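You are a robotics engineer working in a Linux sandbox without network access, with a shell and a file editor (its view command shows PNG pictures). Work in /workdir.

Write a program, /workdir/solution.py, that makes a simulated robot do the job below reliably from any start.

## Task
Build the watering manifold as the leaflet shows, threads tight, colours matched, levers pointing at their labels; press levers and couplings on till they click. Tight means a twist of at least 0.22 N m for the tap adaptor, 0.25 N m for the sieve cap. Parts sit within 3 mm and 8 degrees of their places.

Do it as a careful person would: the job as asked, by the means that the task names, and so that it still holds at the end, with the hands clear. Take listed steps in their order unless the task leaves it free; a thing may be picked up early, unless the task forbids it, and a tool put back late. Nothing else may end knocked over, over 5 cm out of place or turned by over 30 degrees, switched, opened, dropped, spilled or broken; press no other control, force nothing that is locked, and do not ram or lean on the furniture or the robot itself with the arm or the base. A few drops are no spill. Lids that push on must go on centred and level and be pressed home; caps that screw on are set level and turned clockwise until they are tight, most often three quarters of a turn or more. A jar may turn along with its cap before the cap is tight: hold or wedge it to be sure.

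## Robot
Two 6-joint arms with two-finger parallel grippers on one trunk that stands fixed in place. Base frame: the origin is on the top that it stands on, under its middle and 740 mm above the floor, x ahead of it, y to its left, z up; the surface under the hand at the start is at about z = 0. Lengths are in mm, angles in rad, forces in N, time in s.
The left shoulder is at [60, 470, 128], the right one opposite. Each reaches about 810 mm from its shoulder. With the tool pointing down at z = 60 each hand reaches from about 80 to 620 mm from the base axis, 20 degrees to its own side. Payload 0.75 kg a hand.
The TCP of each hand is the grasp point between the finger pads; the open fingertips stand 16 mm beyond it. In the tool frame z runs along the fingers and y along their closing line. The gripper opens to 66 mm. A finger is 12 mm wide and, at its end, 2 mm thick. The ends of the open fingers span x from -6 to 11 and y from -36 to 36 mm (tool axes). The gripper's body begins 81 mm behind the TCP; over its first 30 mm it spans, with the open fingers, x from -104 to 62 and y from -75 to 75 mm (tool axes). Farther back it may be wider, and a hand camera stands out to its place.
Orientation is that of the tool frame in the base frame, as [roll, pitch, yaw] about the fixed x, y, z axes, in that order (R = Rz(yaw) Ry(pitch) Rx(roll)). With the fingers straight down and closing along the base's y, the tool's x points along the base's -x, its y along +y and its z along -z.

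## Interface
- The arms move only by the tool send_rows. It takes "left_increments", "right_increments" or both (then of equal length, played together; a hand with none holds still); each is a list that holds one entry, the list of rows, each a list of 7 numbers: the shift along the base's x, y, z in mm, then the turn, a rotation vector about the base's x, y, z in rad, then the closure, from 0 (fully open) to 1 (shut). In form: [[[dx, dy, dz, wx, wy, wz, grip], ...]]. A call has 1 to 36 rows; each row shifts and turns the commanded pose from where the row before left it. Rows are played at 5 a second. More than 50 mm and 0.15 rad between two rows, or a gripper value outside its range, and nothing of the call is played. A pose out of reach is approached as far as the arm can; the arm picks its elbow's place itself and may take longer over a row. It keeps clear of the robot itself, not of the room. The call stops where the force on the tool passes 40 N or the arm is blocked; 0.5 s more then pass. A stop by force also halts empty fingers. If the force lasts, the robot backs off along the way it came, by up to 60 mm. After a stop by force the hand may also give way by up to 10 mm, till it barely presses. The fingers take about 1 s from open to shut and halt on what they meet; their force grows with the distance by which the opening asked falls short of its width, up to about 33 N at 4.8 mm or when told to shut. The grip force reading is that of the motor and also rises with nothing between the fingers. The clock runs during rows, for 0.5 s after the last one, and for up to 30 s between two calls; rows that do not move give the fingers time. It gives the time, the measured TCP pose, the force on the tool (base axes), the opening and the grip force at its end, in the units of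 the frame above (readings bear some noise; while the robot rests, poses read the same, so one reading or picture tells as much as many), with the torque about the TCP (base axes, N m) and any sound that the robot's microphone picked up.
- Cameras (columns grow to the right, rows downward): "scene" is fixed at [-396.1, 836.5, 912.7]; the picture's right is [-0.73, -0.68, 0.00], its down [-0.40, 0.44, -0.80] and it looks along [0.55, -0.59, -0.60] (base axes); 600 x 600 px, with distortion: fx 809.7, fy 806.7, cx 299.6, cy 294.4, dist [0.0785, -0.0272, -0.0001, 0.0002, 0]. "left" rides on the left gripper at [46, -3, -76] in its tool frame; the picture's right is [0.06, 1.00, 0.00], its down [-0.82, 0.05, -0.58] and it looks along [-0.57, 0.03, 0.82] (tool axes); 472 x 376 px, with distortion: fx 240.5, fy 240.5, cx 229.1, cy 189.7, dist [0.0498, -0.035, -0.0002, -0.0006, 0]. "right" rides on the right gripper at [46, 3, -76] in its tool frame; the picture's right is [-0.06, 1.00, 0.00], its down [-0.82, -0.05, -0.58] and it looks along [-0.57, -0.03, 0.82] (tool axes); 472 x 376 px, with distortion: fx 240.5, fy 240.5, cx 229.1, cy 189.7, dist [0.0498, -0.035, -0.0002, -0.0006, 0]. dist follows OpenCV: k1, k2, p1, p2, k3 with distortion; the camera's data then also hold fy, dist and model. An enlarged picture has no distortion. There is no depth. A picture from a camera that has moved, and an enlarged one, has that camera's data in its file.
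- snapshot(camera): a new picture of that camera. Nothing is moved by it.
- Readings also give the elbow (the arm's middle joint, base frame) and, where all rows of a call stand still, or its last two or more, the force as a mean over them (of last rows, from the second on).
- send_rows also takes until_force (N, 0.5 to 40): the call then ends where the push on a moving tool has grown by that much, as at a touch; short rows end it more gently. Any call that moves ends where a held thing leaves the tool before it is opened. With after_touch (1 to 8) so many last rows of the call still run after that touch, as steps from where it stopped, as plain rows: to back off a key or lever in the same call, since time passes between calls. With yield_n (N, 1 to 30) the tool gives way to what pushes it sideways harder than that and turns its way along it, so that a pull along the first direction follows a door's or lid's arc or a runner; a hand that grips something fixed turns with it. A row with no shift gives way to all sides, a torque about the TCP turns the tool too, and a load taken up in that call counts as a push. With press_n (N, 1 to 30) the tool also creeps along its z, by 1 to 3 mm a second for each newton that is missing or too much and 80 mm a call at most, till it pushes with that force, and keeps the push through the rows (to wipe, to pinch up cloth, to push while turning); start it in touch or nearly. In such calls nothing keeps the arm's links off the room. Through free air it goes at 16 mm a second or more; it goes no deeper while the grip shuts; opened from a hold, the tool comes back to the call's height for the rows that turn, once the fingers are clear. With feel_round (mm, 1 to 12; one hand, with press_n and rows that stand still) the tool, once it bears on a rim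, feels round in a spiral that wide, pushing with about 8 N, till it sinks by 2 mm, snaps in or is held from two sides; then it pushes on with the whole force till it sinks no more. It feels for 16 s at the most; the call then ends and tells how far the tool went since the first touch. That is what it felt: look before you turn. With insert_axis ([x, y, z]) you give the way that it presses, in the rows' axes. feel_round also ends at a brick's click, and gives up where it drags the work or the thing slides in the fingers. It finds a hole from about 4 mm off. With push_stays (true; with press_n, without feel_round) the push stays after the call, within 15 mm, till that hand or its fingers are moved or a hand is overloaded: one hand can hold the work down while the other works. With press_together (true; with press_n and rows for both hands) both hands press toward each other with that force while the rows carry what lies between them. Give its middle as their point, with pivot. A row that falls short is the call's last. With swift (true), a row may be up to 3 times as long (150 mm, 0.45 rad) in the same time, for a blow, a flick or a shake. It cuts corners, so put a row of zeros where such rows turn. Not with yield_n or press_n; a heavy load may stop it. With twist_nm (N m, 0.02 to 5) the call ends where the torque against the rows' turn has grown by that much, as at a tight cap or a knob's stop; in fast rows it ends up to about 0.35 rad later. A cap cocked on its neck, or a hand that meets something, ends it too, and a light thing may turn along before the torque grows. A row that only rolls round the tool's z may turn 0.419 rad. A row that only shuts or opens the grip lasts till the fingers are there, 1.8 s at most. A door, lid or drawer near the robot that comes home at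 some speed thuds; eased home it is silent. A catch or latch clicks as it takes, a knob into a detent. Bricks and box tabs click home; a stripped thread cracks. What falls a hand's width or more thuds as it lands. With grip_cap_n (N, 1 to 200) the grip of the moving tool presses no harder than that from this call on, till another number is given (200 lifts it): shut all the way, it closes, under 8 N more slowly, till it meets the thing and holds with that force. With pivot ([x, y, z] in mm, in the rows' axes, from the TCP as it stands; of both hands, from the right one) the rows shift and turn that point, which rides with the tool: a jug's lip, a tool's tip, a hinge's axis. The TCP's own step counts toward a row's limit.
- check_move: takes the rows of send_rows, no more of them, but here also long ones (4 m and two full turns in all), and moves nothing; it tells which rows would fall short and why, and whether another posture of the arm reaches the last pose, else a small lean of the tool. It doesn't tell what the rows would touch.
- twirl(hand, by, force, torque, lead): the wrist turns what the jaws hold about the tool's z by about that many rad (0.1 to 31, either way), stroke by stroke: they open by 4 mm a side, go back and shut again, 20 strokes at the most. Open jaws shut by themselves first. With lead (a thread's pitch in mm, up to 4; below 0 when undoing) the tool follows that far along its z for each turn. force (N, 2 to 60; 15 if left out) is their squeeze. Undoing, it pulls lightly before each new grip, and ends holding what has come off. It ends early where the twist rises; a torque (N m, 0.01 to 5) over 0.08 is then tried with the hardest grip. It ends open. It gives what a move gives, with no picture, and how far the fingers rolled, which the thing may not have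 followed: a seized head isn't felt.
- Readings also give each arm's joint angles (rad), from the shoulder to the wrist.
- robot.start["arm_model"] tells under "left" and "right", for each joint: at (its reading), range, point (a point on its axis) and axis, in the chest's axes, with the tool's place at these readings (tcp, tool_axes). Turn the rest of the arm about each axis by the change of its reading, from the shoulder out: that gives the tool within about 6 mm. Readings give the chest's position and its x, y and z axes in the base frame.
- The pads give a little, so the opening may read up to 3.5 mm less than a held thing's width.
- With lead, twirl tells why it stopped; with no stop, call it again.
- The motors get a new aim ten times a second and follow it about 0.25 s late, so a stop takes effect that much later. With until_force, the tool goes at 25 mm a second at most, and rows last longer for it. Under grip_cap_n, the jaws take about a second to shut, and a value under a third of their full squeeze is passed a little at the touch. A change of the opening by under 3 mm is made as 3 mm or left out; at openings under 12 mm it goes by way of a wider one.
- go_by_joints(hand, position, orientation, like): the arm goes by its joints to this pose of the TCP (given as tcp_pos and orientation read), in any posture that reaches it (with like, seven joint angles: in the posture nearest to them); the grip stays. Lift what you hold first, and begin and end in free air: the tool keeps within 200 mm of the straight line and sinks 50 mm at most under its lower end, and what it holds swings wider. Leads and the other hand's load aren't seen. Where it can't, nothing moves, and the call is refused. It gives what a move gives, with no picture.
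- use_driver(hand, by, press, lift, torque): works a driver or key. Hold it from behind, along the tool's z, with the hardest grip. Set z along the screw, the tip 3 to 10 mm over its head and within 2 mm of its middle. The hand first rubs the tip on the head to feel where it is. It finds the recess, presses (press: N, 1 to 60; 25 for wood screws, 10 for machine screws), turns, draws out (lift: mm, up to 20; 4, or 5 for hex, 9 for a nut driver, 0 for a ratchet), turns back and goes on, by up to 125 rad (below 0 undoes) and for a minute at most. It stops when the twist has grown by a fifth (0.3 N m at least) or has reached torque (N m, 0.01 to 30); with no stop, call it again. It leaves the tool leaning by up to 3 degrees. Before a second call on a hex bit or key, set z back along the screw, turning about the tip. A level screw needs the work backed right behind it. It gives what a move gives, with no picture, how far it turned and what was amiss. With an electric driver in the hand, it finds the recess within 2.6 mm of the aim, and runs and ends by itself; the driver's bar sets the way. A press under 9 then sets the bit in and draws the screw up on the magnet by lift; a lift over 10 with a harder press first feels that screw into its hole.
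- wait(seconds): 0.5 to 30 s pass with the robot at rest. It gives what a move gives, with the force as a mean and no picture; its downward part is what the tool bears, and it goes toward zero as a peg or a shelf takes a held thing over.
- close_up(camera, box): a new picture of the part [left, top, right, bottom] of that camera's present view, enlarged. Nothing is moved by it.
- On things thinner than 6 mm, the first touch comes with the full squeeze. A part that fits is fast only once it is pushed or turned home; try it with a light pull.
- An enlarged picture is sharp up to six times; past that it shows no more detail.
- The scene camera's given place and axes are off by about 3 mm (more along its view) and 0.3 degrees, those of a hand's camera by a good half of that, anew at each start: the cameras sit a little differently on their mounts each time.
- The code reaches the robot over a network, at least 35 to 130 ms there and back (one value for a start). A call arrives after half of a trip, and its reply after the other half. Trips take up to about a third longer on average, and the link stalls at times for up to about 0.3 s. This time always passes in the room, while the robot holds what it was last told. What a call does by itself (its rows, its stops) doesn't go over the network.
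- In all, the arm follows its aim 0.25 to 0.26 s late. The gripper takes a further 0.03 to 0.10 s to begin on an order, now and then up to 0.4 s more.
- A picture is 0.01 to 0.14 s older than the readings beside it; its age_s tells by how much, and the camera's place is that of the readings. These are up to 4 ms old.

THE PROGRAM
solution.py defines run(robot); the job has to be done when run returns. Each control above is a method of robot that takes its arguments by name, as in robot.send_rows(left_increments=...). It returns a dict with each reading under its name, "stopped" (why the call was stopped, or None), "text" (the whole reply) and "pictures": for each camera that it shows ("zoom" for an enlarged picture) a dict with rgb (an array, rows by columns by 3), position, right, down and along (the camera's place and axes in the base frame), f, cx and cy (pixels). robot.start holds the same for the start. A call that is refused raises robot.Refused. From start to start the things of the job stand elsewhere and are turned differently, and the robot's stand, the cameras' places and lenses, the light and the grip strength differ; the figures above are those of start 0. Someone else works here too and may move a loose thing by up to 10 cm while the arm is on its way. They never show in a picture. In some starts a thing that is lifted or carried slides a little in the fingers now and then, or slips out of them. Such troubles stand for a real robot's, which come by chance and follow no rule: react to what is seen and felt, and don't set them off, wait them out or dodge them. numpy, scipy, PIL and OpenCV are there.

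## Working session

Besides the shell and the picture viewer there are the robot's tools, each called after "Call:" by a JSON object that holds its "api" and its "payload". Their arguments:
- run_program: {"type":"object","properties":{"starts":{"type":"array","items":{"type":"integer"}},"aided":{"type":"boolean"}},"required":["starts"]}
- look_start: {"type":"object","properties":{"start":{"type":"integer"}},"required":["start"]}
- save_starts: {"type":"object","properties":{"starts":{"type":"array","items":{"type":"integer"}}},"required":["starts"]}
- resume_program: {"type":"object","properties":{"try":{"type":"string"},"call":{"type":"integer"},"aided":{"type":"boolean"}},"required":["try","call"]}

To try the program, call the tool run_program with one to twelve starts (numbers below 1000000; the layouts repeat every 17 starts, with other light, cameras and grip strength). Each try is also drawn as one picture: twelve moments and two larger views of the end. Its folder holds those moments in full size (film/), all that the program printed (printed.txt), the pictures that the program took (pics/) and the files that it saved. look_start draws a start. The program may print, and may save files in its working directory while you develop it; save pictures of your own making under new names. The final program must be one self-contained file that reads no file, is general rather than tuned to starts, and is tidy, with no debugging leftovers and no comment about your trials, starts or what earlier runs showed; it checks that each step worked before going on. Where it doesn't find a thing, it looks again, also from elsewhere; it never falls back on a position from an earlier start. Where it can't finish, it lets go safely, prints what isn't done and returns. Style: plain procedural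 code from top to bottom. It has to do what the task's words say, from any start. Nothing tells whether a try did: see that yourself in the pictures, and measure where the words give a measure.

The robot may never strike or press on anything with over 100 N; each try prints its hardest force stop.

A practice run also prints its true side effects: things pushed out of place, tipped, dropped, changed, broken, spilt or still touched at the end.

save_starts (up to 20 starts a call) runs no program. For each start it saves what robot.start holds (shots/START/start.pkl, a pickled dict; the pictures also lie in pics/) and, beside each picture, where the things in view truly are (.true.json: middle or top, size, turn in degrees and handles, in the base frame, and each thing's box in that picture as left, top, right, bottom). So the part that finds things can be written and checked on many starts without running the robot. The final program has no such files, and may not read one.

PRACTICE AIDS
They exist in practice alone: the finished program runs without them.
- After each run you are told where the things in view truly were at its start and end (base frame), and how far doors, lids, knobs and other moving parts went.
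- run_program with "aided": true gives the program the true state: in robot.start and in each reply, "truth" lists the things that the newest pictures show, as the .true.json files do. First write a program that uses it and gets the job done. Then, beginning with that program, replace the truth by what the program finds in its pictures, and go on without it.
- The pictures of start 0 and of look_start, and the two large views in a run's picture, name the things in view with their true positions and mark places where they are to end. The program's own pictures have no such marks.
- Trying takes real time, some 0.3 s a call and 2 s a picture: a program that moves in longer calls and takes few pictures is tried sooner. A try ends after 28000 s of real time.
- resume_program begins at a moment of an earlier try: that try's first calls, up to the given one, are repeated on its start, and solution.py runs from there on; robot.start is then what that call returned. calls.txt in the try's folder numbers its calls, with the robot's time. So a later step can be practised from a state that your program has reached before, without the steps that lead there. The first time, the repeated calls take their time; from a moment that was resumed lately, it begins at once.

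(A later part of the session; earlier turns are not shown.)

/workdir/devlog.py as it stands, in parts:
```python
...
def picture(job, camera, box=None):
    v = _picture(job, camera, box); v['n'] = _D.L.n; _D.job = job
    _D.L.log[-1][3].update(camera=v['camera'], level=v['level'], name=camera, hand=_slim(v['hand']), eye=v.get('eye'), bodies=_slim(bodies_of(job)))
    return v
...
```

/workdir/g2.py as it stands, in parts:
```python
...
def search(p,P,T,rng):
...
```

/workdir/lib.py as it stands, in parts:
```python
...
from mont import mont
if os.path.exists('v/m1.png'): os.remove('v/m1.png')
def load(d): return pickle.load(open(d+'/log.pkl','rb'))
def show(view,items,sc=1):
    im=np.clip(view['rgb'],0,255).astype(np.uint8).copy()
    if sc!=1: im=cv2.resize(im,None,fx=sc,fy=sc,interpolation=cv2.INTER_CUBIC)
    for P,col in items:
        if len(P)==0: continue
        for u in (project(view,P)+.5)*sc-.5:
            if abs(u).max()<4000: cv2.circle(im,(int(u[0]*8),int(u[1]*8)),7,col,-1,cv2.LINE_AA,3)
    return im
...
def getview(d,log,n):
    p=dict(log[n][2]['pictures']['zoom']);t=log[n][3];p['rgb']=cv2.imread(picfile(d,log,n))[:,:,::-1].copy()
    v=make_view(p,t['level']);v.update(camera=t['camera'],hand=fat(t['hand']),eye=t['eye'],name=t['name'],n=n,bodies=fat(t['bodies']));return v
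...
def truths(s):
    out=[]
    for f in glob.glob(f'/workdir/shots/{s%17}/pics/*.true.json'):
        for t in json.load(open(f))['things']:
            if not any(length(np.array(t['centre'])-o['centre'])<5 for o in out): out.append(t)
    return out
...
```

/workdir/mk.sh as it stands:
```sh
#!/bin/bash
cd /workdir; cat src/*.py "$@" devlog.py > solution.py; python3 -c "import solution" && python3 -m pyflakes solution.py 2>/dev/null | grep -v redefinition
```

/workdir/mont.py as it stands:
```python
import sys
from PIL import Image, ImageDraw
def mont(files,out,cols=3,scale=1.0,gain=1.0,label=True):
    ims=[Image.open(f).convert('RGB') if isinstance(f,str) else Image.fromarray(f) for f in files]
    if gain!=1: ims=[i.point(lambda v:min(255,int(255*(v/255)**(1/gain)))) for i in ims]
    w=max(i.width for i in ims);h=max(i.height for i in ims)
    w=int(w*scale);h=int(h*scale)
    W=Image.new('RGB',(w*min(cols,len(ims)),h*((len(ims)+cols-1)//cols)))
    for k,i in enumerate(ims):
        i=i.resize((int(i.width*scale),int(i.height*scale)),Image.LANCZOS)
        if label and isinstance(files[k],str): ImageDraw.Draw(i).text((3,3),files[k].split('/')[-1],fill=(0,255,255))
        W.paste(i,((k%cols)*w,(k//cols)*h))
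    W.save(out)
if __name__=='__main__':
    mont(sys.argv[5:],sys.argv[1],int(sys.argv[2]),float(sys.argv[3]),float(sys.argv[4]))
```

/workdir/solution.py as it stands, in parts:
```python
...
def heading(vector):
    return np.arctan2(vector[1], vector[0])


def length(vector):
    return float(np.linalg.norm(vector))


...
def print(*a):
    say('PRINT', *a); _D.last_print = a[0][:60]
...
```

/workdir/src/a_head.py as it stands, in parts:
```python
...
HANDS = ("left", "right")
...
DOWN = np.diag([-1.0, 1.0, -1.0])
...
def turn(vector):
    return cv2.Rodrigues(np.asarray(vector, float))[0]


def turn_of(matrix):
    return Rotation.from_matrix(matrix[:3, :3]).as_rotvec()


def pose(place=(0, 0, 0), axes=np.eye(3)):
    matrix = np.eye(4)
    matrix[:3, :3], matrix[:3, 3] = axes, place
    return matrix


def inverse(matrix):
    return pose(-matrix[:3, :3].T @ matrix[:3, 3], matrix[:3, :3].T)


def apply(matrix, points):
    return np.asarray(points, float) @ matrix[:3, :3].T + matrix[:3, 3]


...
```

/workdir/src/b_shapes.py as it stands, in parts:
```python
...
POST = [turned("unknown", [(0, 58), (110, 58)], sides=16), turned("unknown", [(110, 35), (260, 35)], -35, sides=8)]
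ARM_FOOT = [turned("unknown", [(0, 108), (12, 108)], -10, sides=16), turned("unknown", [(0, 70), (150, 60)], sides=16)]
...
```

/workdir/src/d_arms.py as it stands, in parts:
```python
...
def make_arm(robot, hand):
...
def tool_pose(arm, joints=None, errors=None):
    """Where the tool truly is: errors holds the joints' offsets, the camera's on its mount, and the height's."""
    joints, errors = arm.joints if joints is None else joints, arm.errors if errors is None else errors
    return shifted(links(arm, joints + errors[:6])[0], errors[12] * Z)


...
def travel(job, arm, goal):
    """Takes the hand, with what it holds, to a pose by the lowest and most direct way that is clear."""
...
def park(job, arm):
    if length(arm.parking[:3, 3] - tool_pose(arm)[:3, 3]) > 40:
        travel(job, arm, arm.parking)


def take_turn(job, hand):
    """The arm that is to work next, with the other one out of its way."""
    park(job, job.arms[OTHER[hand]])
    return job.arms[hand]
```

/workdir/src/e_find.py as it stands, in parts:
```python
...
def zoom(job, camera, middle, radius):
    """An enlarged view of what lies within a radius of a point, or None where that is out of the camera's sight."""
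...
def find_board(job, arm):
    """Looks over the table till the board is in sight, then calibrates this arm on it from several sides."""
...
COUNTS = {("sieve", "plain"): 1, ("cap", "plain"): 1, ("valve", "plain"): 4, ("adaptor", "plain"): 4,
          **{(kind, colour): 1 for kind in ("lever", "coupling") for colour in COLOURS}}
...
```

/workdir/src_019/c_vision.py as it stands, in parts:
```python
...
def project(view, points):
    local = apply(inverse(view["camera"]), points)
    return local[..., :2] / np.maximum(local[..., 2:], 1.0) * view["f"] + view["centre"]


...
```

```bash
cd /workdir && export OMP_NUM_THREADS=1 && python3 -c "
from lib import *
for s in range(17):
    o=[]
    for t in truths(s):
        c=np.array(t['centre'][:2])
        for nm,f in (('L',(60,470)),('R',(60,-470)),('P',(0,0))):
            r=length(c-f)
            if r<(200 if nm!='P' else 150): o.append('%s %s r%.0f %s a%.0f'%(t['name'],nm,r,c.round(),np.degrees(heading(c-f))))
    print(s,o)
log=load('runs/016_start0')
for e in log[3:6]: print(e[1],e[2])
print(pickle.load(open('shots/0/start.pkl','rb'))['arm_model']['left'])
"; sed -n '/def main/,$p' runs/016_start0/solution.py | head -40
```

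```text
0 ['tap adaptor L r154 [196. 397.] a-28']
1 ['red tap lever R r166 [ 160. -338.] a53', 'tap adaptor L r146 [170. 374.] a-41']
2 ['red tap lever R r154 [ 214. -464.] a2', 'yellow tap lever R r147 [  24. -327.] a104']
3 ['check valve P r112 [105.  40.] a21', 'check valve P r142 [139. -31.] a-13', 'red hose coupling R r188 [ 127. -294.] a69', 'tap adaptor L r159 [ 68. 311.] a-87', 'tap adaptor P r111 [ 36. 105.] a71']
4 ['tap adaptor L r155 [178. 369.] a-41']
5 ['check valve L r195 [234. 383.] a-27', 'check valve L r170 [160. 332.] a-54', 'blue tap lever R r149 [ 204. -430.] a16']
6 ['red tap lever P r141 [115. -82.] a-35', 'tap adaptor L r141 [198. 443.] a-11']
7 ['check valve L r176 [101. 299.] a-77', 'check valve L r160 [ -4. 323.] a-114', 'check valve L r137 [145. 362.] a-52', 'tap adaptor L r169 [188. 580.] a41', 'yellow hose coupling R r148 [ 140. -346.] a57', 'tap adaptor L r166 [204. 388.] a-30', 'blue hose coupling P r133 [118.  61.] a27']
8 ['check valve L r188 [220. 372.] a-31', 'check valve L r163 [216. 422.] a-17', 'blue hose coupling P r133 [125.  46.] a20']
9 ['tap adaptor L r162 [ 93. 311.] a-78']
10 ['yellow hose coupling R r183 [ 124. -299.] a69', 'tap adaptor L r190 [193. 334.] a-46', 'blue tap lever R r178 [ 235. -436.] a11']
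11 ['check valve L r177 [ 91. 296.] a-80', 'red hose coupling P r149 [140. -51.] a-20', 'tap adaptor L r182 [240. 500.] a9', 'blue tap lever R r161 [ 150. -337.] a56']
12 ['check valve L r187 [ 84. 285.] a-83', 'tap adaptor L r165 [225. 463.] a-2', 'orange hose coupling P r136 [123.  57.] a25']
13 ['check valve L r187 [225. 383.] a-28', 'mesh sieve L r191 [ 61. 279.] a-90', 'blue tap lever R r154 [ 168. -360.] a46']
14 ['check valve L r185 [166. 318.] a-55', 'blue tap lever R r179 [ 143. -311.] a62']
15 ['check valve L r141 [198. 500.] a12', 'check valve P r88 [42. 77.] a61', 'tap adaptor L r141 [186. 406.] a-27', 'blue hose coupling P r145 [133. -59.] a-24']
16 ['check valve L r139 [ 84. 333.] a-80', 'tap adaptor L r140 [199. 486.] a7']
{'hand': 'left', 'position': [358, 5, 140], 'orientation': [3.141592653589793, 0, 3.141592653589793]} {'stopped': None, 'text': 'time: 19.2\nleft_tcp_pos: [357.6, 6.9, 131.8]\nleft_orientation: [3.122, -0.012, 3.138]\nleft_ft_force: [-5.9, 8.3, -2.4]\nleft_moment: [-0.04, -0.04, -0.01]\nleft_grip_width: 66.0\nleft_gripper_force: 0.1\nleft_joint angles: [1.0, 0.803, 0.0, 0.641, 0.0, 1.719, 0.995]\nleft_elbow: [199.1, 254.2, 293.8]\nright_tcp_pos: [310.4, -469.5, 275.4]\nright_orientation: [3.142, -0.016, 3.142]\nright_ft_force: [1.6, 0.5, 0.7]\nright_moment: [-0.01, 0.05, 0.04]\nright_grip_width: 66.0\nright_gripper_force: 0.0\nright_joint angles: [0.002, -0.337, 0.0, 1.759, 0.0, 1.735, 0.002]\nright_elbow: [16.9, -470.0, 431.2]\nchest position: [0.0, 0.1, 128.1]\nchest axes: [[1.0, 0.0, 0.0], [0.0, 1.0, 0.0], [0.0, 0.0, 1.0]]', 'time': 19.2, 'left_tcp_pos': [357.6, 6.9, 131.8], 'left_orientation': [3.122, -0.012, 3.138], 'left_ft_force': [-5.9, 8.3, -2.4], 'left_moment': [-0.04, -0.04, -0.01], 'left_grip_width': 66.0, 'left_gripper_force':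 0.1, 'left_joint angles': [1.0, 0.803, 0.0, 0.641, 0.0, 1.719, 0.995], 'left_elbow': [199.1, 254.2, 293.8], 'right_tcp_pos': [310.4, -469.5, 275.4], 'right_orientation': [3.142, -0.016, 3.142], 'right_ft_force': [1.6, 0.5, 0.7], 'right_moment': [-0.01, 0.05, 0.04], 'right_grip_width': 66.0, 'right_gripper_force': 0.0, 'right_joint angles': [0.002, -0.337, 0.0, 1.759, 0.0, 1.735, 0.002], 'right_elbow': [16.9, -470.0, 431.2], 'chest position': [0.0, 0.1, 128.1], 'chest axes': [[1.0, 0.0, 0.0], [0.0, 1.0, 0.0], [0.0, 0.0, 1.0]], 'pictures': {}}
{'left_increments': [[[5.684341886080802e-14, 2.1316282072803006e-14, -5.684341886080802e-14, 1.1473002119801366e-16, 7.534997322629322e-17, 0.0, 0.0]]]} {'stopped': None, 'text': "time: 20.0\nleft_tcp_pos: [357.6, 6.8, 131.9]\nleft_orientation: [3.124, -0.012, 3.138]\nleft_ft_force: [-1.4, 3.7, -0.6]\nleft_mean force: [-2.68, 4.56, -1.06]\nleft_moment: [0.06, -0.01, 0.02]\nleft_grip_width: 66.0\nleft_gripper_force: 0.1\nleft_joint angles: [1.0, 0.803, 0.0, 0.639, 0.0, 1.721, 0.995]\nleft_elbow: [198.9, 254.0, 293.0]\nright_tcp_pos: [310.4, -469.5, 275.4]\nright_orientation: [3.142, -0.016, 3.142]\nright_ft_force: [0.9, -0.2, 0.4]\nright_mean force: [1.89, 0.13, 0.79]\nright_moment: [-0.01, 0.04, -0.03]\nright_grip_width: 66.0\nright_gripper_force: 0.1\nright_joint angles: [0.002, -0.337, 0.0, 1.759, 0.0, 1.735, 0.002]\nright_elbow: [16.9, -470.0, 431.2]\nleft joints allow a turn about the tool's z of: [4.014, -1.92]\nchest position: [0.0, 0.1, 128.1]\nchest axes: [[1.0, 0.0, 0.0], [0.0, 1.0, 0.0], [0.0, 0.0, 1.0]]", 'time': 20.0, 'left_tcp_pos': [357.6, 6.8, 131.9], 'left_orientation': [3.124, -0.012, 3.138], 'left_ft_force': [-1.4, 3.7, -0.6], 'left_mean force': [-2.68, 4.56, -1.06], 'left_moment': [0.06, -0.01, 0.02], 'left_grip_width':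 66.0, 'left_gripper_force': 0.1, 'left_joint angles': [1.0, 0.803, 0.0, 0.639, 0.0, 1.721, 0.995], 'left_elbow': [198.9, 254.0, 293.0], 'right_tcp_pos': [310.4, -469.5, 275.4], 'right_orientation': [3.142, -0.016, 3.142], 'right_ft_force': [0.9, -0.2, 0.4], 'right_mean force': [1.89, 0.13, 0.79], 'right_moment': [-0.01, 0.04, -0.03], 'right_grip_width': 66.0, 'right_gripper_force': 0.1, 'right_joint angles': [0.002, -0.337, 0.0, 1.759, 0.0, 1.735, 0.002], 'right_elbow': [16.9, -470.0, 431.2], "left joints allow a turn about the tool's z of": [4.014, -1.92], 'chest position': [0.0, 0.1, 128.1], 'chest axes': [[1.0, 0.0, 0.0], [0.0, 1.0, 0.0], [0.0, 0.0, 1.0]], 'pictures': {}}
{'left_increments': [[[0.4649270164997006, 0.29804448834527975, 0.0, -1.0162153551143376e-17, -3.038247681501018e-18, 0.0009999999999999176, 0.0]]]} {'stopped': None, 'text': "time: 20.7\nleft_tcp_pos: [357.6, 6.8, 131.9]\nleft_orientation: [3.124, -0.012, 3.138]\nleft_ft_force: [-1.9, 2.6, -0.2]\nleft_moment: [0.08, 0.01, -0.04]\nleft_grip_width: 66.0\nleft_gripper_force: 0.0\nleft_joint angles: [1.0, 0.803, 0.0, 0.639, 0.0, 1.721, 0.995]\nleft_elbow: [198.9, 254.0, 293.0]\nright_tcp_pos: [310.4, -469.5, 275.4]\nright_orientation: [3.142, -0.016, 3.142]\nright_ft_force: [1.3, 0.1, 0.1]\nright_moment: [0.03, 0.02, 0.0]\nright_grip_width: 66.0\nright_gripper_force: 0.1\nright_joint angles: [0.002, -0.337, 0.0, 1.759, 0.0, 1.735, 0.002]\nright_elbow: [16.9, -470.0, 431.2]\nleft joints allow a turn about the tool's z of: [4.014, -1.92]\nchest position: [0.0, 0.1, 128.1]\nchest axes: [[1.0, 0.0, 0.0], [0.0, 1.0, 0.0], [0.0, 0.0, 1.0]]", 'time': 20.7, 'left_tcp_pos': [357.6, 6.8, 131.9], 'left_orientation': [3.124, -0.012, 3.138], 'left_ft_force': [-1.9, 2.6, -0.2], 'left_moment': [0.08, 0.01, -0.04], 'left_grip_width':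 66.0, 'left_gripper_force': 0.0, 'left_joint angles': [1.0, 0.803, 0.0, 0.639, 0.0, 1.721, 0.995], 'left_elbow': [198.9, 254.0, 293.0], 'right_tcp_pos': [310.4, -469.5, 275.4], 'right_orientation': [3.142, -0.016, 3.142], 'right_ft_force': [1.3, 0.1, 0.1], 'right_moment': [0.03, 0.02, 0.0], 'right_grip_width': 66.0, 'right_gripper_force': 0.1, 'right_joint angles': [0.002, -0.337, 0.0, 1.759, 0.0, 1.735, 0.002], 'right_elbow': [16.9, -470.0, 431.2], "left joints allow a turn about the tool's z of": [4.014, -1.92], 'chest position': [0.0, 0.1, 128.1], 'chest axes': [[1.0, 0.0, 0.0], [0.0, 1.0, 0.0], [0.0, 0.0, 1.0]], 'pictures': {}}
{'at': [0.92502, 0.39741, 0.0, 0.95888, 0.00017, 1.8031, 0.91804], 'range': [[-3.05433, 3.05433], [-1.81514, 1.22173], [0.0, 0.0], [0.03491, 3.10669], [-3.05433, 3.05433], [-1.8326, 2.19911], [-3.05433, 3.05433]], 'point': [[60.0, 470.0, -48.0], [60.0, 470.0, 0.0], [60.0, 470.0, 0.0], [162.9, 333.4, 253.6], [280.5, 177.4, 296.2], [339.3, 99.3, 317.5], [338.2, 100.8, 212.7]], 'axis': [[0.0, 0.0, -1.0], [0.7986, 0.6018, 0.0], [0.0, 0.0, 0.0], [0.7986, 0.6018, 0.0], [-0.588, 0.7803, -0.2128], [0.7987, 0.6018, -0.0001], [0.0108, -0.0142, 0.9998]], 'slides': [False, False, False, False, False, False, False], 'tcp': [337.2, 102.2, 117.8], 'tool_axes': [[-0.9999, 0.0061, 0.0101], [0.0063, 0.9999, 0.0141], [-0.01, 0.0142, -0.9998]]}
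def main(robot):
    arm = make_arm(robot, 'left'); job = SimpleNamespace(robot=robot, arms={'left': arm})
    robot.go_by_joints(hand='right', position=[310, -470, 280], orientation=[np.pi, 0, np.pi])
    out = {}
    def goto(p):
        r = robot.go_by_joints(hand='left', position=list(p), orientation=[np.pi, 0, np.pi]); read(arm, r); arm.aim = pose(p, DOWN); say(r['text'][:400].replace('\n', ' | '))
    def rows_to(a, b):
        return np.append(b[:3, 3] - a[:3, 3], turn_of(b[:3, :3] @ a[:3, :3].T)).tolist() + [0.0]
    def cmd(q, n=1):
        g = links(arm, q)[0]; row = rows_to(arm.aim, g); arm.aim = g
        r = robot.send_rows(left_increments=[[[x / n for x in row]] * n]); read(arm, r); return r
    goto((300, 300, 200))
    res = []
    for z in (25, 45, 110):
        for lean_r, lean_t in ((0, 0), (0.25, 0), (0.5, 0), (-0.25, 0), (0, 0.5), (0, 0.9), (0.66, 0)):
            for yaw in np.arange(-5, 6) * 0.5:
                for az in ((-0.9,) if lean_r or lean_t else (-1.6, -0.8, 0.0)):
                    A = turn(Z * az) @ turn(-Y * lean_r) @ turn(X * lean_t) @ turn(Z * yaw) @ DOWN
                    P = [arm.aim] + [pose(arm.shoulder * [1, 1, 0] + turn(Z * az) @ (r * X) + z * Z, A) for r in np.arange(300, 95, -6)]
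                    try: r = robot.r.check_move(left_increments=[[rows_to(a, b) for a, b in zip(P, P[1:])]]); res.append((z, lean_r, lean_t, yaw, az, r['text']))
                    except robot.Refused as e: res.append((z, lean_r, lean_t, yaw, az, 'REF ' + str(e)))
    out['check'] = res; _pk.dump(out, open('exp.pkl', 'wb'))
    for name, p in (('far', (358, 5, 140)), ('near', (330, 200, 140))):
        goto(p); q0 = angles(arm, arm.aim)
        for j, st in enumerate((0.001, 0.002, 0.002, 0.002, 0.002)):
            L = []
            for k in list(range(0, 14)) + list(range(14, -14, -1)) + list(range(-14, 1)):
                q = q0.copy(); q[j] += k * st; r = cmd(q); L.append((q, arm.joints.copy(), np.array(r['left_joint angles']), r['left_ft_force'], r['left_moment']))
            out[name, j] = L
    _pk.dump(out, open('exp.pkl', 'wb'))


# ---------------------------------------------------------------- DEV ONLY
import pickle as _pk, time as _tm, traceback as _tb
np.set_printoptions(precision=2, suppress=True, linewidth=200)
class _Log:
    def __init__(s, robot):
        s.r = robot; s.start = robot.start; s.Refused = robot.Refused; s.log = []; s.n = 0; s.time = 0; s.truth = robot.start.get('truth')
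        s.log.append(('start', {}, s.strip(robot.start), None))
    def strip(s, r):
```

```bash
cd /workdir && cat > m6.py <<'EOF'

def main(robot):
    arms = {hand: make_arm(robot, hand) for hand in HANDS}
    feet = {hand: (ARM_FOOT, pose(arm.shoulder * [1, 1, 0])) for hand, arm in arms.items()}
    job = SimpleNamespace(robot=robot, arms=arms, fixtures={"post": (POST, pose()), **feet}, parts=[], needed=dict(COUNTS),
                          sightings=[], levels={}, seat=None, lost=None, clicked=False, dice=np.random.default_rng(1))
    L, R = arms['left'], arms['right']; out = {}
    first = abs(robot.start['left_tcp_pos'][1] - 102) < 1
    if first:
        for hand in HANDS: find_board(job, take_turn(job, hand))
        park(job, R)
        travel(job, L, pose((300, 150, 300), turn(X * -0.96) @ turn(Z * -1.57) @ DOWN))
        shots = []
        for yaw, op in ((0, 66), (0.785, 66), (1.57, 66), (2.355, 66), (3.0, 66), (1.57, 32), (0, 32), (-1.0, 32)):
            R.opening = op
            travel(job, R, pose((320, -170, 200), turn(Z * yaw) @ DOWN))
            v = zoom(job, 'left', apply(tool_pose(R), (0, 0, -100)), 135)
            shots.append((v['n'], tool_pose(R), R.width, R.joints))
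        out['shots'] = shots
        park(job, R)
        travel(job, L, pose((300, 300, 250), turn(Z * 3.0) @ DOWN) if False else pose((330, 150, 200), turn(Z * -2.6) @ turn(Y * -0.7) @ DOWN))
        picture(job, 'left'); picture(job, 'scene')
    else:
        arm = L; res = []
        def rows_to(a, b, g):
            return np.append(b[:3, 3] - a[:3, 3], turn_of(b[:3, :3] @ a[:3, :3].T)).tolist() + [g]
        def probe(tag, P, g):
            try: r = robot.r.check_move(left_increments=[[rows_to(a, b, g) for a, b in zip([arm.aim] + P, P)]]); res.append((tag, P, g, r['text']))
            except robot.Refused as e: res.append((tag, P, g, 'REF ' + str(e)))
        robot.go_by_joints(hand='left', position=[250, 250, 200], orientation=[np.pi, 0, np.pi]); arm.aim = pose((250, 250, 200), DOWN)
        post = abs(robot.start['left_tcp_pos'][1] - 47.6) < 1
        if post:
            for z in (25, 80, 150, 270):
                for az in (0.0, 0.8, 1.5):
                    for lean in (0, 0.3, 0.66):
                        for yaw in np.arange(-7, 2) * 0.5:
                            A = turn(Z * az) @ turn(Y * lean) @ turn(Z * (yaw - az)) @ DOWN
                            probe(('post', z, az, lean, yaw), [pose(turn(Z * az) @ (r * X) + z * Z, A) for r in np.arange(255, 45, -6)], 0.4)
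        else:
            for op in (66, 32):
                robot.send_rows(left_increments=[[[0, 0, 0, 0, 0, 0, 1 - op / 66]]])
                for z in (18, 30, 55, 90):
                    for az in (-1.75, -0.7):
                        for lean in (0, 0.25, 0.5):
                            for yaw in np.arange(-5, 6) * 0.5:
                                A = turn(Z * az) @ turn(Y * lean) @ turn(Z * yaw) @ DOWN
                                probe(('foot', z, az, lean, yaw, op), [pose(arm.shoulder * [1, 1, 0] + turn(Z * az) @ (r * X) + z * Z, A) for r in np.arange(235, 95, -4)], 1 - op / 66)
        out['check'] = res
    _pk.dump(out, open('exp.pkl', 'wb'))
EOF
./mk.sh m6.py; python3 -c "
import pickle
e=pickle.load(open('runs/016_start0/exp.pkl','rb'))['check']
for x in e[:3]+e[40:43]: print(x)
"
```

```text
(25, 0, 0, np.float64(-2.5), -1.6, 'left hand would fall short: row 1, 2, 3, 4, 5, 6, 7, 8, 9, 10, 11, 12, 13, 14, 15, 16, 17, 18, 19, 20, 21, 22, 23, 24, 25, 26, 27, 28, 29, 30, 31, 32, 33, 34, 35 (row 1: joint 6 at its end (1 is at the shoulder); short by 77.0 mm and 0.506 rad; no clear posture reaches the last pose from here)')
(25, 0, 0, np.float64(-2.5), -0.8, 'left hand would fall short: row 1, 2, 3, 4, 5, 6, 7, 8, 9, 10, 11, 12, 13, 14, 15, 16, 17, 18, 19, 20, 21, 22, 23, 24, 25, 26, 27, 28, 29, 30, 31, 32, 33, 34, 35 (row 1: joint 6 at its end (1 is at the shoulder); short by 41.0 mm and 0.663 rad; no clear posture reaches the last pose from here)')
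(25, 0, 0, np.float64(-2.5), 0.0, "left hand would fall short: row 24, 25, 26, 27, 28, 29, 30, 31, 32, 33, 34, 35 (row 24: the arm would meet the robot's body; short by 6.0 mm and 0.0 rad; no clear posture reaches the last pose from here)")
(25, 0.25, 0, np.float64(1.0), -0.9, "left hand would fall short: row 18, 19, 20, 21, 22, 23, 24, 25, 26, 27, 28, 29, 30, 31, 32, 33, 34, 35 (row 18: the arm would meet the robot's body; short by 4.0 mm and 0.0 rad; no clear posture reaches the last pose from here)")
(25, 0.25, 0, np.float64(1.5), -0.9, "left hand would fall short: row 17, 18, 19, 20, 21, 22, 23, 24, 25, 26, 27, 28, 29, 30, 31, 32, 33, 34, 35 (row 17: the arm would meet the robot's body; short by 3.0 mm and 0.0 rad; no clear posture reaches the last pose from here)")
(25, 0.25, 0, np.float64(2.0), -0.9, "left hand would fall short: row 18, 19, 20, 21, 22, 23, 24, 25, 26, 27, 28, 29, 30, 31, 32, 33, 34, 35 (row 18: the arm would meet the robot's body; short by 3.0 mm and 0.0 rad; no clear posture reaches the last pose from here)")
```

Call:
{"api": "run_program", "payload": {"starts": [0,1,2]}}

```text
start 0: the program ran to its end; ended at 104 s after 69 calls; force stops 0; side effects: none; picture: runs/020_start0/film.png
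truly, at the start (base frame, mm): check valve middle [208.0, -115.0, 12.0], turned -118.0 degrees; check valve middle [193.0, 93.0, 12.0], turned -173.0 degrees; check valve middle [432.0, 262.0, 12.0], turned 110.0 degrees; check valve middle [432.0, 36.0, 12.0], turned -167.0 degrees; mesh sieve middle [377.0, 409.0, 23.0], turned 146.0 degrees; tap adaptor middle [210.0, -54.0, 22.0], turned 45.0 degrees; red hose coupling middle [428.0, -88.0, 15.0], turned 149.0 degrees; red tap lever middle [479.0, -344.0, 8.0], turned 122.0 degrees; tap adaptor middle [430.0, 190.0, 22.0], turned 44.0 degrees; yellow hose coupling middle [279.0, -493.0, 15.0], turned -122.0 degrees; yellow tap lever middle [393.0, -309.0, 8.0], turned -52.0 degrees; tap adaptor middle [597.0, 255.0, 22.0], turned 50.0 degrees; blue hose coupling middle [456.0, -257.0, 15.0], turned -100.0 degrees; blue tap lever middle [436.0, -497.0, 8.0], turned 25.0 degrees; tap adaptor middle [196.0, 397.0, 22.0], turned 156.0 degrees; orange hose coupling middle [447.0, -163.0, 15.0], turned 153.0 degrees
truly, at the end (base frame, mm): check valve middle [208.0, -115.0, 12.0], turned -118.0 degrees; check valve middle [193.0, 93.0, 12.0], turned -173.0 degrees; check valve middle [432.0, 262.0, 12.0], turned 110.0 degrees; check valve middle [432.0, 36.0, 12.0], turned -167.0 degrees; mesh sieve middle [377.0, 409.0, 23.0], turned 146.0 degrees; tap adaptor middle [210.0, -54.0, 22.0], turned 45.0 degrees; red hose coupling middle [428.0, -88.0, 15.0], turned 149.0 degrees; red tap lever middle [479.0, -344.0, 8.0], turned 122.0 degrees; tap adaptor middle [430.0, 190.0, 22.0], turned 44.0 degrees; yellow hose coupling middle [279.0, -493.0, 15.0], turned -122.0 degrees; yellow tap lever middle [393.0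, -309.0, 8.0], turned -52.0 degrees; tap adaptor middle [597.0, 255.0, 22.0], turned 50.0 degrees; blue hose coupling middle [456.0, -257.0, 15.0], turned -100.0 degrees; blue tap lever middle [436.0, -497.0, 8.0], turned 25.0 degrees; tap adaptor middle [196.0, 397.0, 22.0], turned 156.0 degrees; orange hose coupling middle [447.0, -163.0, 15.0], turned 153.0 degrees

start 1: the program ran to its end; ended at 24 s after 327 calls; force stops 0; side effects: none; picture: runs/020_start1/film.png
truly, at the start (base frame, mm): check valve middle [369.0, 229.0, 12.0], turned -31.0 degrees; check valve middle [192.0, 24.0, 12.0], turned -163.0 degrees; check valve middle [455.0, 404.0, 12.0], turned -57.0 degrees; check valve middle [281.0, 317.0, 12.0], turned 11.0 degrees; mesh sieve middle [142.0, 64.0, 23.0], turned -137.0 degrees; tap adaptor middle [467.0, 264.0, 22.0], turned 161.0 degrees; red hose coupling middle [439.0, -212.0, 15.0], turned -65.0 degrees; red tap lever middle [160.0, -338.0, 8.0], turned -75.0 degrees; tap adaptor middle [170.0, 374.0, 22.0], turned 11.0 degrees; yellow hose coupling middle [140.0, -267.0, 15.0], turned -31.0 degrees; yellow tap lever middle [410.0, -281.0, 8.0], turned -79.0 degrees; tap adaptor middle [123.0, 181.0, 22.0], turned 40.0 degrees; blue hose coupling middle [283.0, -514.0, 15.0], turned -81.0 degrees; blue tap lever middle [433.0, -493.0, 8.0], turned -170.0 degrees; tap adaptor middle [434.0, -106.0, 22.0], turned -96.0 degrees; orange hose coupling middle [360.0, -355.0, 15.0], turned -174.0 degrees
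truly, at the end (base frame, mm): check valve middle [369.0, 229.0, 12.0], turned -31.0 degrees; check valve middle [192.0, 24.0, 12.0], turned -163.0 degrees; check valve middle [455.0, 404.0, 12.0], turned -57.0 degrees; check valve middle [281.0, 317.0, 12.0], turned 11.0 degrees; mesh sieve middle [142.0, 64.0, 23.0], turned -137.0 degrees; tap adaptor middle [467.0, 264.0, 22.0], turned 161.0 degrees; red hose coupling middle [439.0, -212.0, 15.0], turned -65.0 degrees; red tap lever middle [160.0, -338.0, 8.0], turned -75.0 degrees; tap adaptor middle [170.0, 374.0, 22.0], turned 11.0 degrees; yellow hose coupling middle [140.0, -267.0, 15.0], turned -31.0 degrees; yellow tap lever middle [410.0, -281.0, 8.0], turned -79.0 degrees; tap adaptor middle [123.0, 181.0, 22.0], turned 40.0 degrees; blue hose coupling middle [283.0, -514.0, 15.0], turned -81.0 degrees; blue tap lever middle [433.0, -493.0, 8.0], turned -170.0 degrees; tap adaptor middle [434.0, -106.0, 22.0], turned -96.0 degrees; orange hose coupling middle [360.0, -355.0, 15.0], turned -174.0 degrees

start 2: the program ran to its end; ended at 40 s after 533 calls; force stops 0; side effects: none; picture: runs/020_start2/film.png
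truly, at the start (base frame, mm): check valve middle [140.0, -173.0, 12.0], turned 70.0 degrees; check valve middle [79.0, -163.0, 12.0], turned 90.0 degrees; check valve middle [330.0, 304.0, 12.0], turned -9.0 degrees; check valve middle [308.0, 159.0, 12.0], turned -52.0 degrees; mesh sieve middle [464.0, 167.0, 23.0], turned -96.0 degrees; tap adaptor middle [391.0, -145.0, 22.0], turned -36.0 degrees; red hose coupling middle [295.0, -461.0, 15.0], turned 54.0 degrees; red tap lever middle [214.0, -464.0, 8.0], turned 102.0 degrees; tap adaptor middle [539.0, 176.0, 22.0], turned 153.0 degrees; yellow hose coupling middle [374.0, -642.0, 15.0], turned 93.0 degrees; yellow tap lever middle [24.0, -327.0, 8.0], turned -121.0 degrees; tap adaptor middle [130.0, 258.0, 22.0], turned -78.0 degrees; blue hose coupling middle [260.0, -558.0, 15.0], turned 114.0 degrees; blue tap lever middle [252.0, -642.0, 8.0], turned -168.0 degrees; tap adaptor middle [268.0, 100.0, 22.0], turned 55.0 degrees; orange hose coupling middle [384.0, -264.0, 15.0], turned 180.0 degrees
truly, at the end (base frame, mm): check valve middle [140.0, -173.0, 12.0], turned 70.0 degrees; check valve middle [79.0, -163.0, 12.0], turned 90.0 degrees; check valve middle [330.0, 304.0, 12.0], turned -9.0 degrees; check valve middle [308.0, 159.0, 12.0], turned -52.0 degrees; mesh sieve middle [464.0, 167.0, 23.0], turned -96.0 degrees; tap adaptor middle [391.0, -145.0, 22.0], turned -36.0 degrees; red hose coupling middle [295.0, -461.0, 15.0], turned 54.0 degrees; red tap lever middle [214.0, -464.0, 8.0], turned 102.0 degrees; tap adaptor middle [539.0, 176.0, 22.0], turned 153.0 degrees; yellow hose coupling middle [374.0, -642.0, 15.0], turned 93.0 degrees; yellow tap lever middle [24.0, -327.0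, 8.0], turned -121.0 degrees; tap adaptor middle [130.0, 258.0, 22.0], turned -78.0 degrees; blue hose coupling middle [260.0, -558.0, 15.0], turned 114.0 degrees; blue tap lever middle [252.0, -642.0, 8.0], turned -168.0 degrees; tap adaptor middle [268.0, 100.0, 22.0], turned 55.0 degrees; orange hose coupling middle [384.0, -264.0, 15.0], turned 180.0 degrees
```

```bash
cd /workdir && export OMP_NUM_THREADS=1 && cat runs/020_start*/say.txt | cut -c1-300; cat > s1.py <<'EOF'
from lib import *
d='runs/020_start0';log=load(d);E=pickle.load(open(d+'/exp.pkl','rb'))
ims=[]
for n,T,w,q in E['shots']:
    v=getview(d,log,n);v['rgb']=255*(v['rgb']/255)**.6
    im=show(v,[],2)
    # grid in the tool plane facing the camera
    eye=apply(inverse(T),v['camera'][:3,3]);ax=0 if abs(eye[1])>abs(eye[0]) else 1
    for a in range(-120,121,20):
        for z in range(-220,21,20):
            p=np.zeros(3);p[ax]=a;p[2]=z;u=(project(v,apply(T,p))+.5)*2-.5
            cv2.circle(im,(int(u[0]),int(u[1])),2 if a and z else 3,(255,255,0) if a>0 else (0,255,255) if a<0 else (255,0,0),-1)
    cv2.putText(im,f'{n} {"xy"[ax]} eye {eye.round()} w{w}',(3,20),0,.7,(255,255,255),2)
    ims.append(im)
mont([ims[i] for i in (0,2,4,5)],'v/m1.png',2,1,1)
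mont([ims[i] for i in (1,3,6,7)],'v/m2.png',2,1,1)
EOF
python3 s1.py
```

```text
[69 104s] end; cpu 16
[3 6s] end; cpu 2
[5 23s] end; cpu 3
```

View /workdir/v/m1.png

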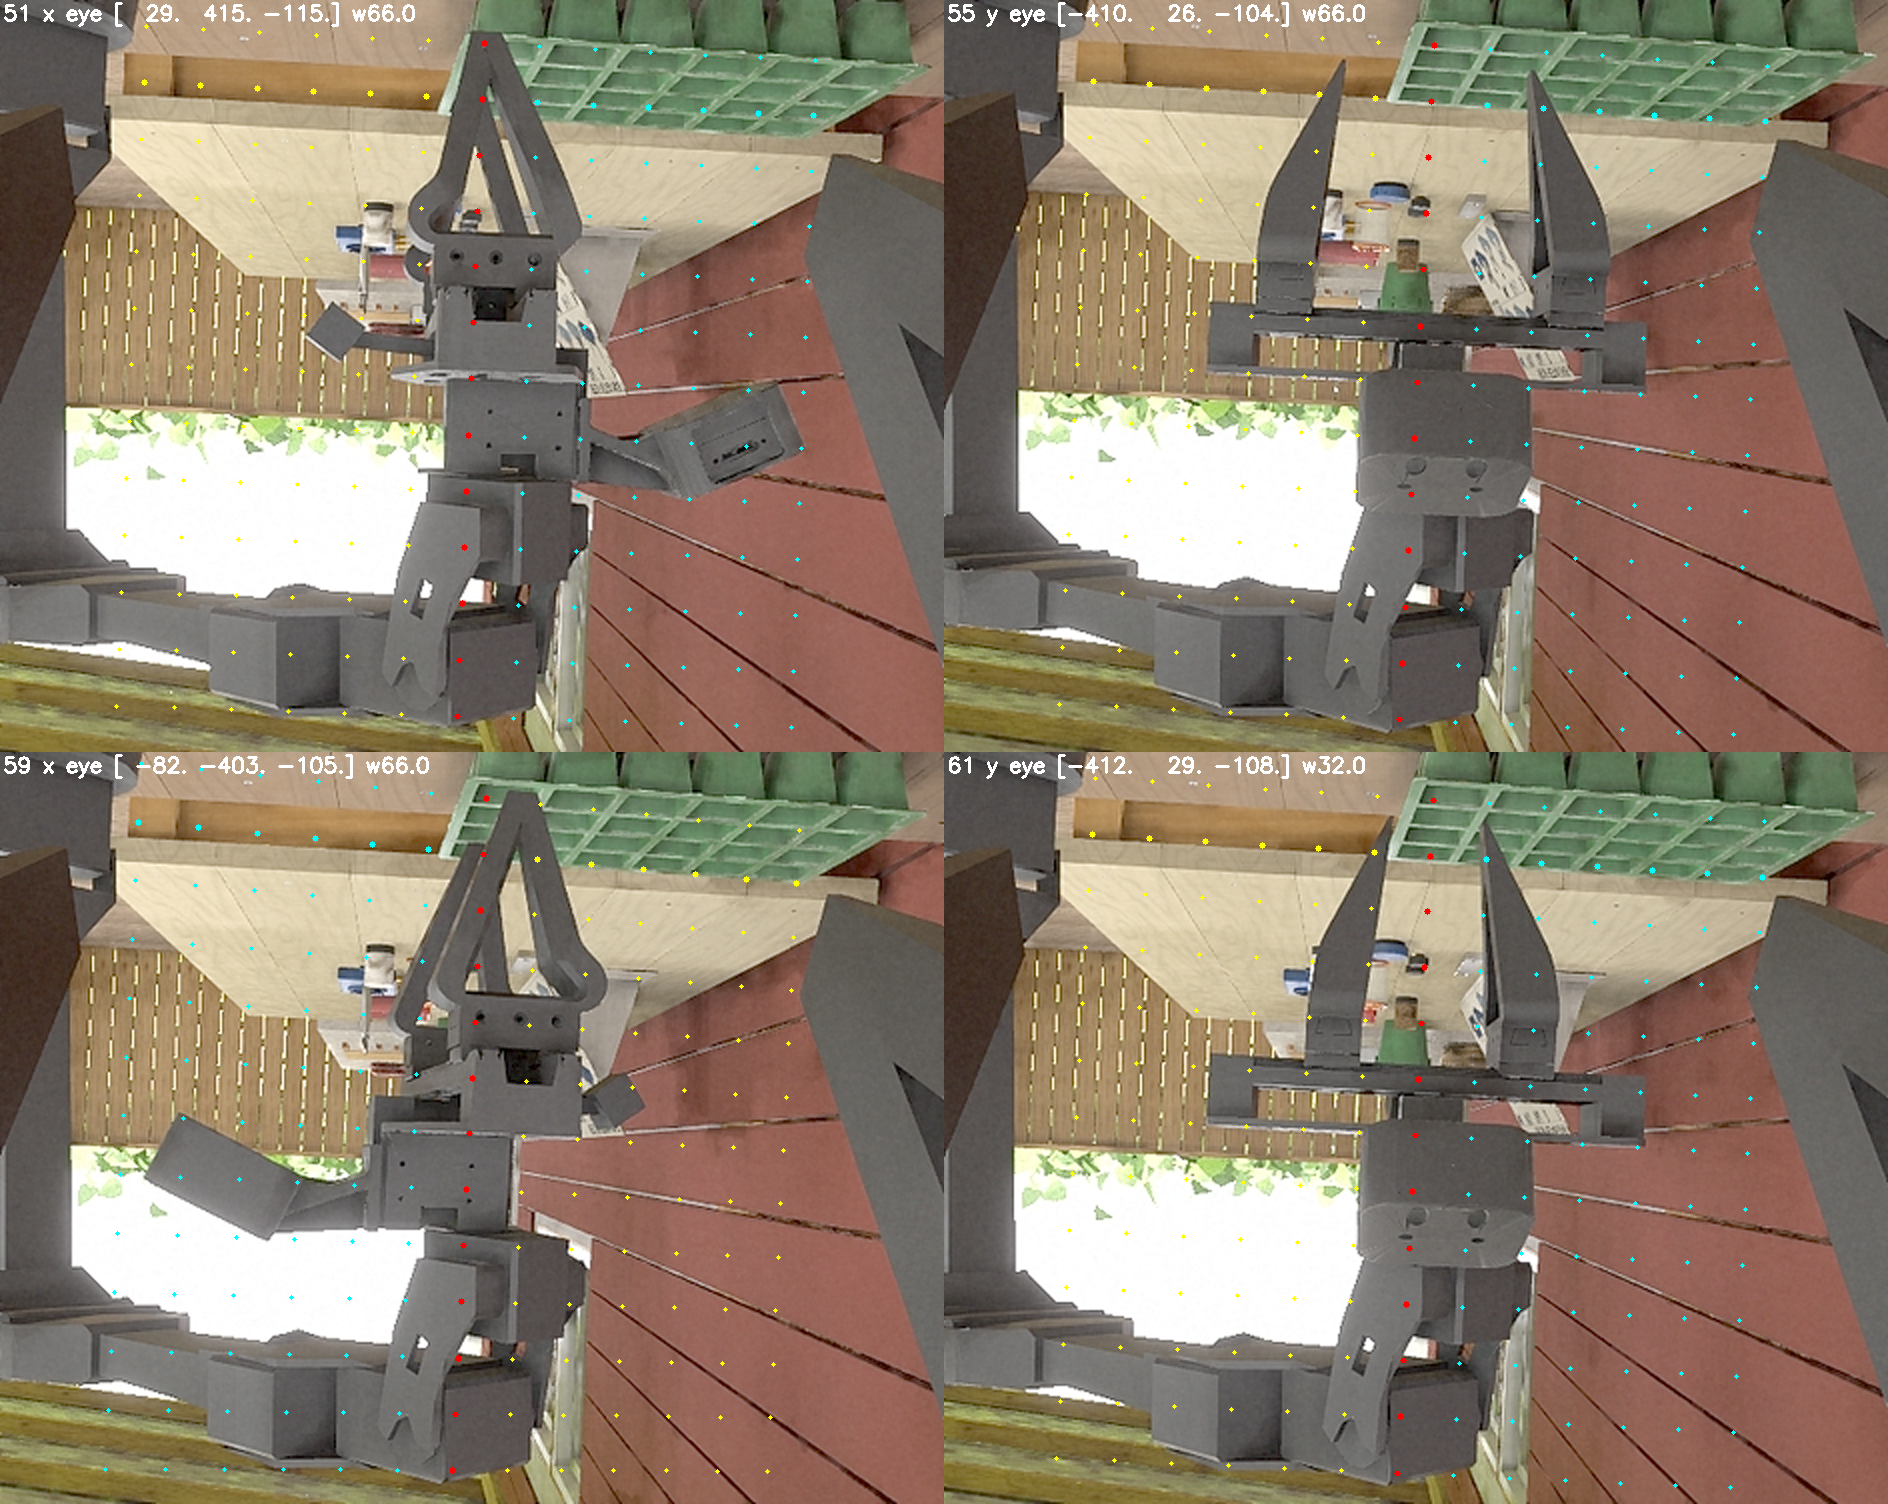

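```bash
cd /workdir && export OMP_NUM_THREADS=1 && cat > s2.py <<'EOF'
from lib import *
def parse(d):
    out=[]
    for tag,P,g,t in pickle.load(open(d+'/exp.pkl','rb'))['check']:
        m=re.search(r'row (\d+): (.*?); short by ([\d.]+) mm',t)
        out.append((tag,P,g,m and (int(m[1]),m[2],float(m[3])),t))
    return out
if __name__=='__main__':
  for d,c in (('runs/020_start2',(60,470)),('runs/020_start1',(0,0))):
    rows={}
    for tag,P,g,m,t in parse(d):
        k=tag[:4]+tag[5:]
        if not m: s='  ok'
        elif m[0]==1: s='   -'
        else: s='%3d%s'%(length(P[m[0]-1][:2,3]-c)+m[2],' ' if 'body' in m[1] else m[1][6] if 'joint' in m[1] else '?')
        rows.setdefault(k,[]).append(s)
    for k,v in rows.items(): print(str(k).ljust(32),' '.join(v))
  print(set(m[1] for d in ('runs/020_start2','runs/020_start1') for _,_,_,m,_ in parse(d) if m))
EOF
python3 s2.py
```

```text
('foot', 18, -1.75, 0, 66)          -    -    - 178  160  158  159  175  175  178  167 
('foot', 18, -1.75, 0.25, 66)       -    -    - 164  147  121  135  161  161  163  152 
('foot', 18, -1.75, 0.5, 66)        -    -    - 150  136  115  126  146  151  150  138 
('foot', 18, -0.7, 0, 66)           - 182  179  181  156  136  162  182  178  182  165 
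('foot', 18, -0.7, 0.25, 66)        - 167  164  167  143  123  148  168  163  167  150 
('foot', 18, -0.7, 0.5, 66)         - 154  155  152  135  117  138  154  154  153  137 
('foot', 30, -1.75, 0, 66)          -    -    - 178  160  135  148  175  174  178  167 
('foot', 30, -1.75, 0.25, 66)       -    -    - 163  147  121  135  160  161  163  152 
('foot', 30, -1.75, 0.5, 66)        -    -    - 151  139  120  130  147  152  150  138 
('foot', 30, -0.7, 0, 66)           - 181  177  181  156  136  162  182  175  182  165 
('foot', 30, -0.7, 0.25, 66)        - 167  164  163  140  123  145  165  163  167  149 
('foot', 30, -0.7, 0.5, 66)         - 154  157  154  137  122  142  155  156  153  138 
('foot', 55, -1.75, 0, 66)          -    -    - 171  150  125  138  165  170  172  159 
('foot', 55, -1.75, 0.25, 66)       -    -    - 158  140  122  132  153  158  159  147 
('foot', 55, -1.75, 0.5, 66)        -    -    - 151  141  126  133  148  152  150  139 
('foot', 55, -0.7, 0, 66)           - 174  172  170  144  127  150  171  171  173  154 
('foot', 55, -0.7, 0.25, 66)        - 161  161  158  139  125  143  160  160  160  144 
('foot', 55, -0.7, 0.5, 66)         - 155  157  154  140  128  144  156  156  153  139 
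('foot', 90, -1.75, 0, 66)          -    -    - 153  140  120  130  149  154  152  140 
('foot', 90, -1.75, 0.25, 66)       -    -    - 151  140  122  132  147  152  150  138 
('foot', 90, -1.75, 0.5, 66)        -    -    - 144  141  126  133  138  105  144  139 
('foot', 90, -0.7, 0, 66)           - 154  157  153  136  121  140  155  155  152  137 
('foot', 90, -0.7, 0.25, 66)        - 154  156  153  139  125  143  155  155  151  138 
('foot', 90, -0.7, 0.5, 66)         - 102  105  112  132  128  136  103  107  112  132 
('foot', 18, -1.75, 0, 32)          -    -    - 163  157  158  159  163  157  161  160 
('foot', 18, -1.75, 0.25, 32)       -    -    - 149  143  126  135  148  144  147  145 
('foot', 18, -1.75, 0.5, 32)        -    -    - 136  132  120  126  135  135  135  131 
('foot', 18, -0.7, 0, 32)           - 166  161  168  156  142  159  167  161  167  160 
('foot', 18, -0.7, 0.25, 32)        - 153  148  154  143  130  146  154  146  153  147 
('foot', 18, -0.7, 0.5, 32)         - 140  140  141  133  123  136  141  139  141  134 
('foot', 30, -1.75, 0, 32)          -    -    - 163  157  140  148  163  156  161  160 
('foot', 30, -1.75, 0.25, 32)       -    -    - 149  143  126  135  148  144  147  145 
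('foot', 30, -1.75, 0.5, 32)        -    -    - 137  133  123  129  135  135  135  131 
('foot', 30, -0.7, 0, 32)           - 166  160  168  156  142  159  167  158  166  160 
('foot', 30, -0.7, 0.25, 32)        - 153  148  153  142  129  144  153  146  153  145 
('foot', 30, -0.7, 0.5, 32)         - 140  141  141  136  127  138  142  140  141  134 
('foot', 55, -1.75, 0, 32)          -    -    - 156  146  131  138  153  153  155  152 
('foot', 55, -1.75, 0.25, 32)       -    -    - 145  137  125  131  143  142  144  140 
('foot', 55, -1.75, 0.5, 32)        -    -    - 139  136  129  133  137  137  136  132 
('foot', 55, -0.7, 0, 32)           - 158  155  157  144  133  147  157  153  158  150 
('foot', 55, -0.7, 0.25, 32)        - 147  146  147  137  130  139  147  145  147  141 
('foot', 55, -0.7, 0.5, 32)         - 141  142  144  138  133  140  144  142  141  136 
('foot', 90, -1.75, 0, 32)          -    -    - 139  134  124  129  137  137  136  132 
('foot', 90, -1.75, 0.25, 32)       -    -    - 137  134  125  131  136  136  135  131 
('foot', 90, -1.75, 0.5, 32)        -    -    - 139  136  129  133  137  137  136  132 
('foot', 90, -0.7, 0, 32)           - 139  140  140  134  127  136  140  138  138  132 
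('foot', 90, -0.7, 0.25, 32)        - 139  140  141  137  130  138  142  139  138  133 
('foot', 90, -0.7, 0.5, 32)         - 140  140  139  137  133  139  139  139  139  136 
('post', 25, 0.0, 0)                - 120   87  107  105  104   79   78   78 
('post', 25, 0.0, 0.3)              -  76   77   94   95   93   74    ok  74 
('post', 25, 0.0, 0.66)             -   ok  75   89   92   89   76   54   75 
('post', 25, 0.8, 0)                -  89  123  105   97  108  108   97   82 
('post', 25, 0.8, 0.3)              -  79   80   64   87   96   97   88   65 
('post', 25, 0.8, 0.66)          1546  75   55   63   83   91   94   87   67 
('post', 25, 1.5, 0)                - 108   99  130  129   88  107  107  105 
('post', 25, 1.5, 0.3)              -  98   87   91   85   79   95   96   94 
('post', 25, 1.5, 0.66)             -    -  84   64   56     -    -    -    -
('post', 80, 0.0, 0)                - 102   57   79   80   77    ok  60    ok
('post', 80, 0.0, 0.3)              -  57    ok  71   73   70    ok   ok   ok
('post', 80, 0.0, 0.66)             -   ok   ok  68   71   69    ok   ok   ok
('post', 80, 0.8, 0)                -  79  109    ok  70   83   85   68   64 
('post', 80, 0.8, 0.3)              -   ok  65    ok  59   74   75   64    ok
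('post', 80, 0.8, 0.66)          2536   ok   ok   ok  57   71   72   63    ok
('post', 80, 1.5, 0)                -  83   90  127  103   76   94   92   77 
('post', 80, 1.5, 0.3)              -  74   61   86    ok  54   71   74   70 
('post', 80, 1.5, 0.66)             -  71   58    ok   ok   ok  69   72   69 
('post', 150, 0.0, 0)               -  79    ok   ok   ok   ok   ok   ok   ok
('post', 150, 0.0, 0.3)             -   ok   ok   ok   ok   ok   ok   ok   ok
('post', 150, 0.0, 0.66)            -   ok   ok   ok   ok   ok   ok   ok   ok
('post', 150, 0.8, 0)               -  79   90    ok  56   61   55    ok   ok
('post', 150, 0.8, 0.3)             -   ok   ok   ok   ok   ok   ok   ok   ok
('post', 150, 0.8, 0.66)            -   ok   ok   ok   ok   ok   ok   ok   ok
('post', 150, 1.5, 0)               -  54  104  117    ok  78   81   75   59 
('post', 150, 1.5, 0.3)             -   ok  66   75    ok  56   55   55    ok
('post', 150, 1.5, 0.66)            -   ok   ok   ok   ok   ok   ok   ok   ok
('post', 270, 0.0, 0)               -    -    -    -    -    -    -    -    -
('post', 270, 0.0, 0.3)             -    -    -    -    -    -    -    -    -
('post', 270, 0.0, 0.66)            -    -    -    -    -    -    -    -    -
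('post', 270, 0.8, 0)               -   ok   ok   ok   ok   ok   ok   ok   ok
('post', 270, 0.8, 0.3)             -   ok   ok   ok   ok   ok   ok   ok   ok
('post', 270, 0.8, 0.66)            -   ok   ok   ok   ok   ok   ok   ok   ok
('post', 270, 1.5, 0)               -  59   86    ok   ok   ok   ok   ok   ok
('post', 270, 1.5, 0.3)             -   ok   ok   ok   ok   ok   ok   ok   ok
('post', 270, 1.5, 0.66)            -   ok   ok   ok   ok   ok   ok   ok   ok
{'joint 6 at its end (1 is at the shoulder)', 'joint 5 at its end (1 is at the shoulder)', "the arm would meet the robot's body", 'the arm is stretched', "the arm can't take that pose from this posture"}
```

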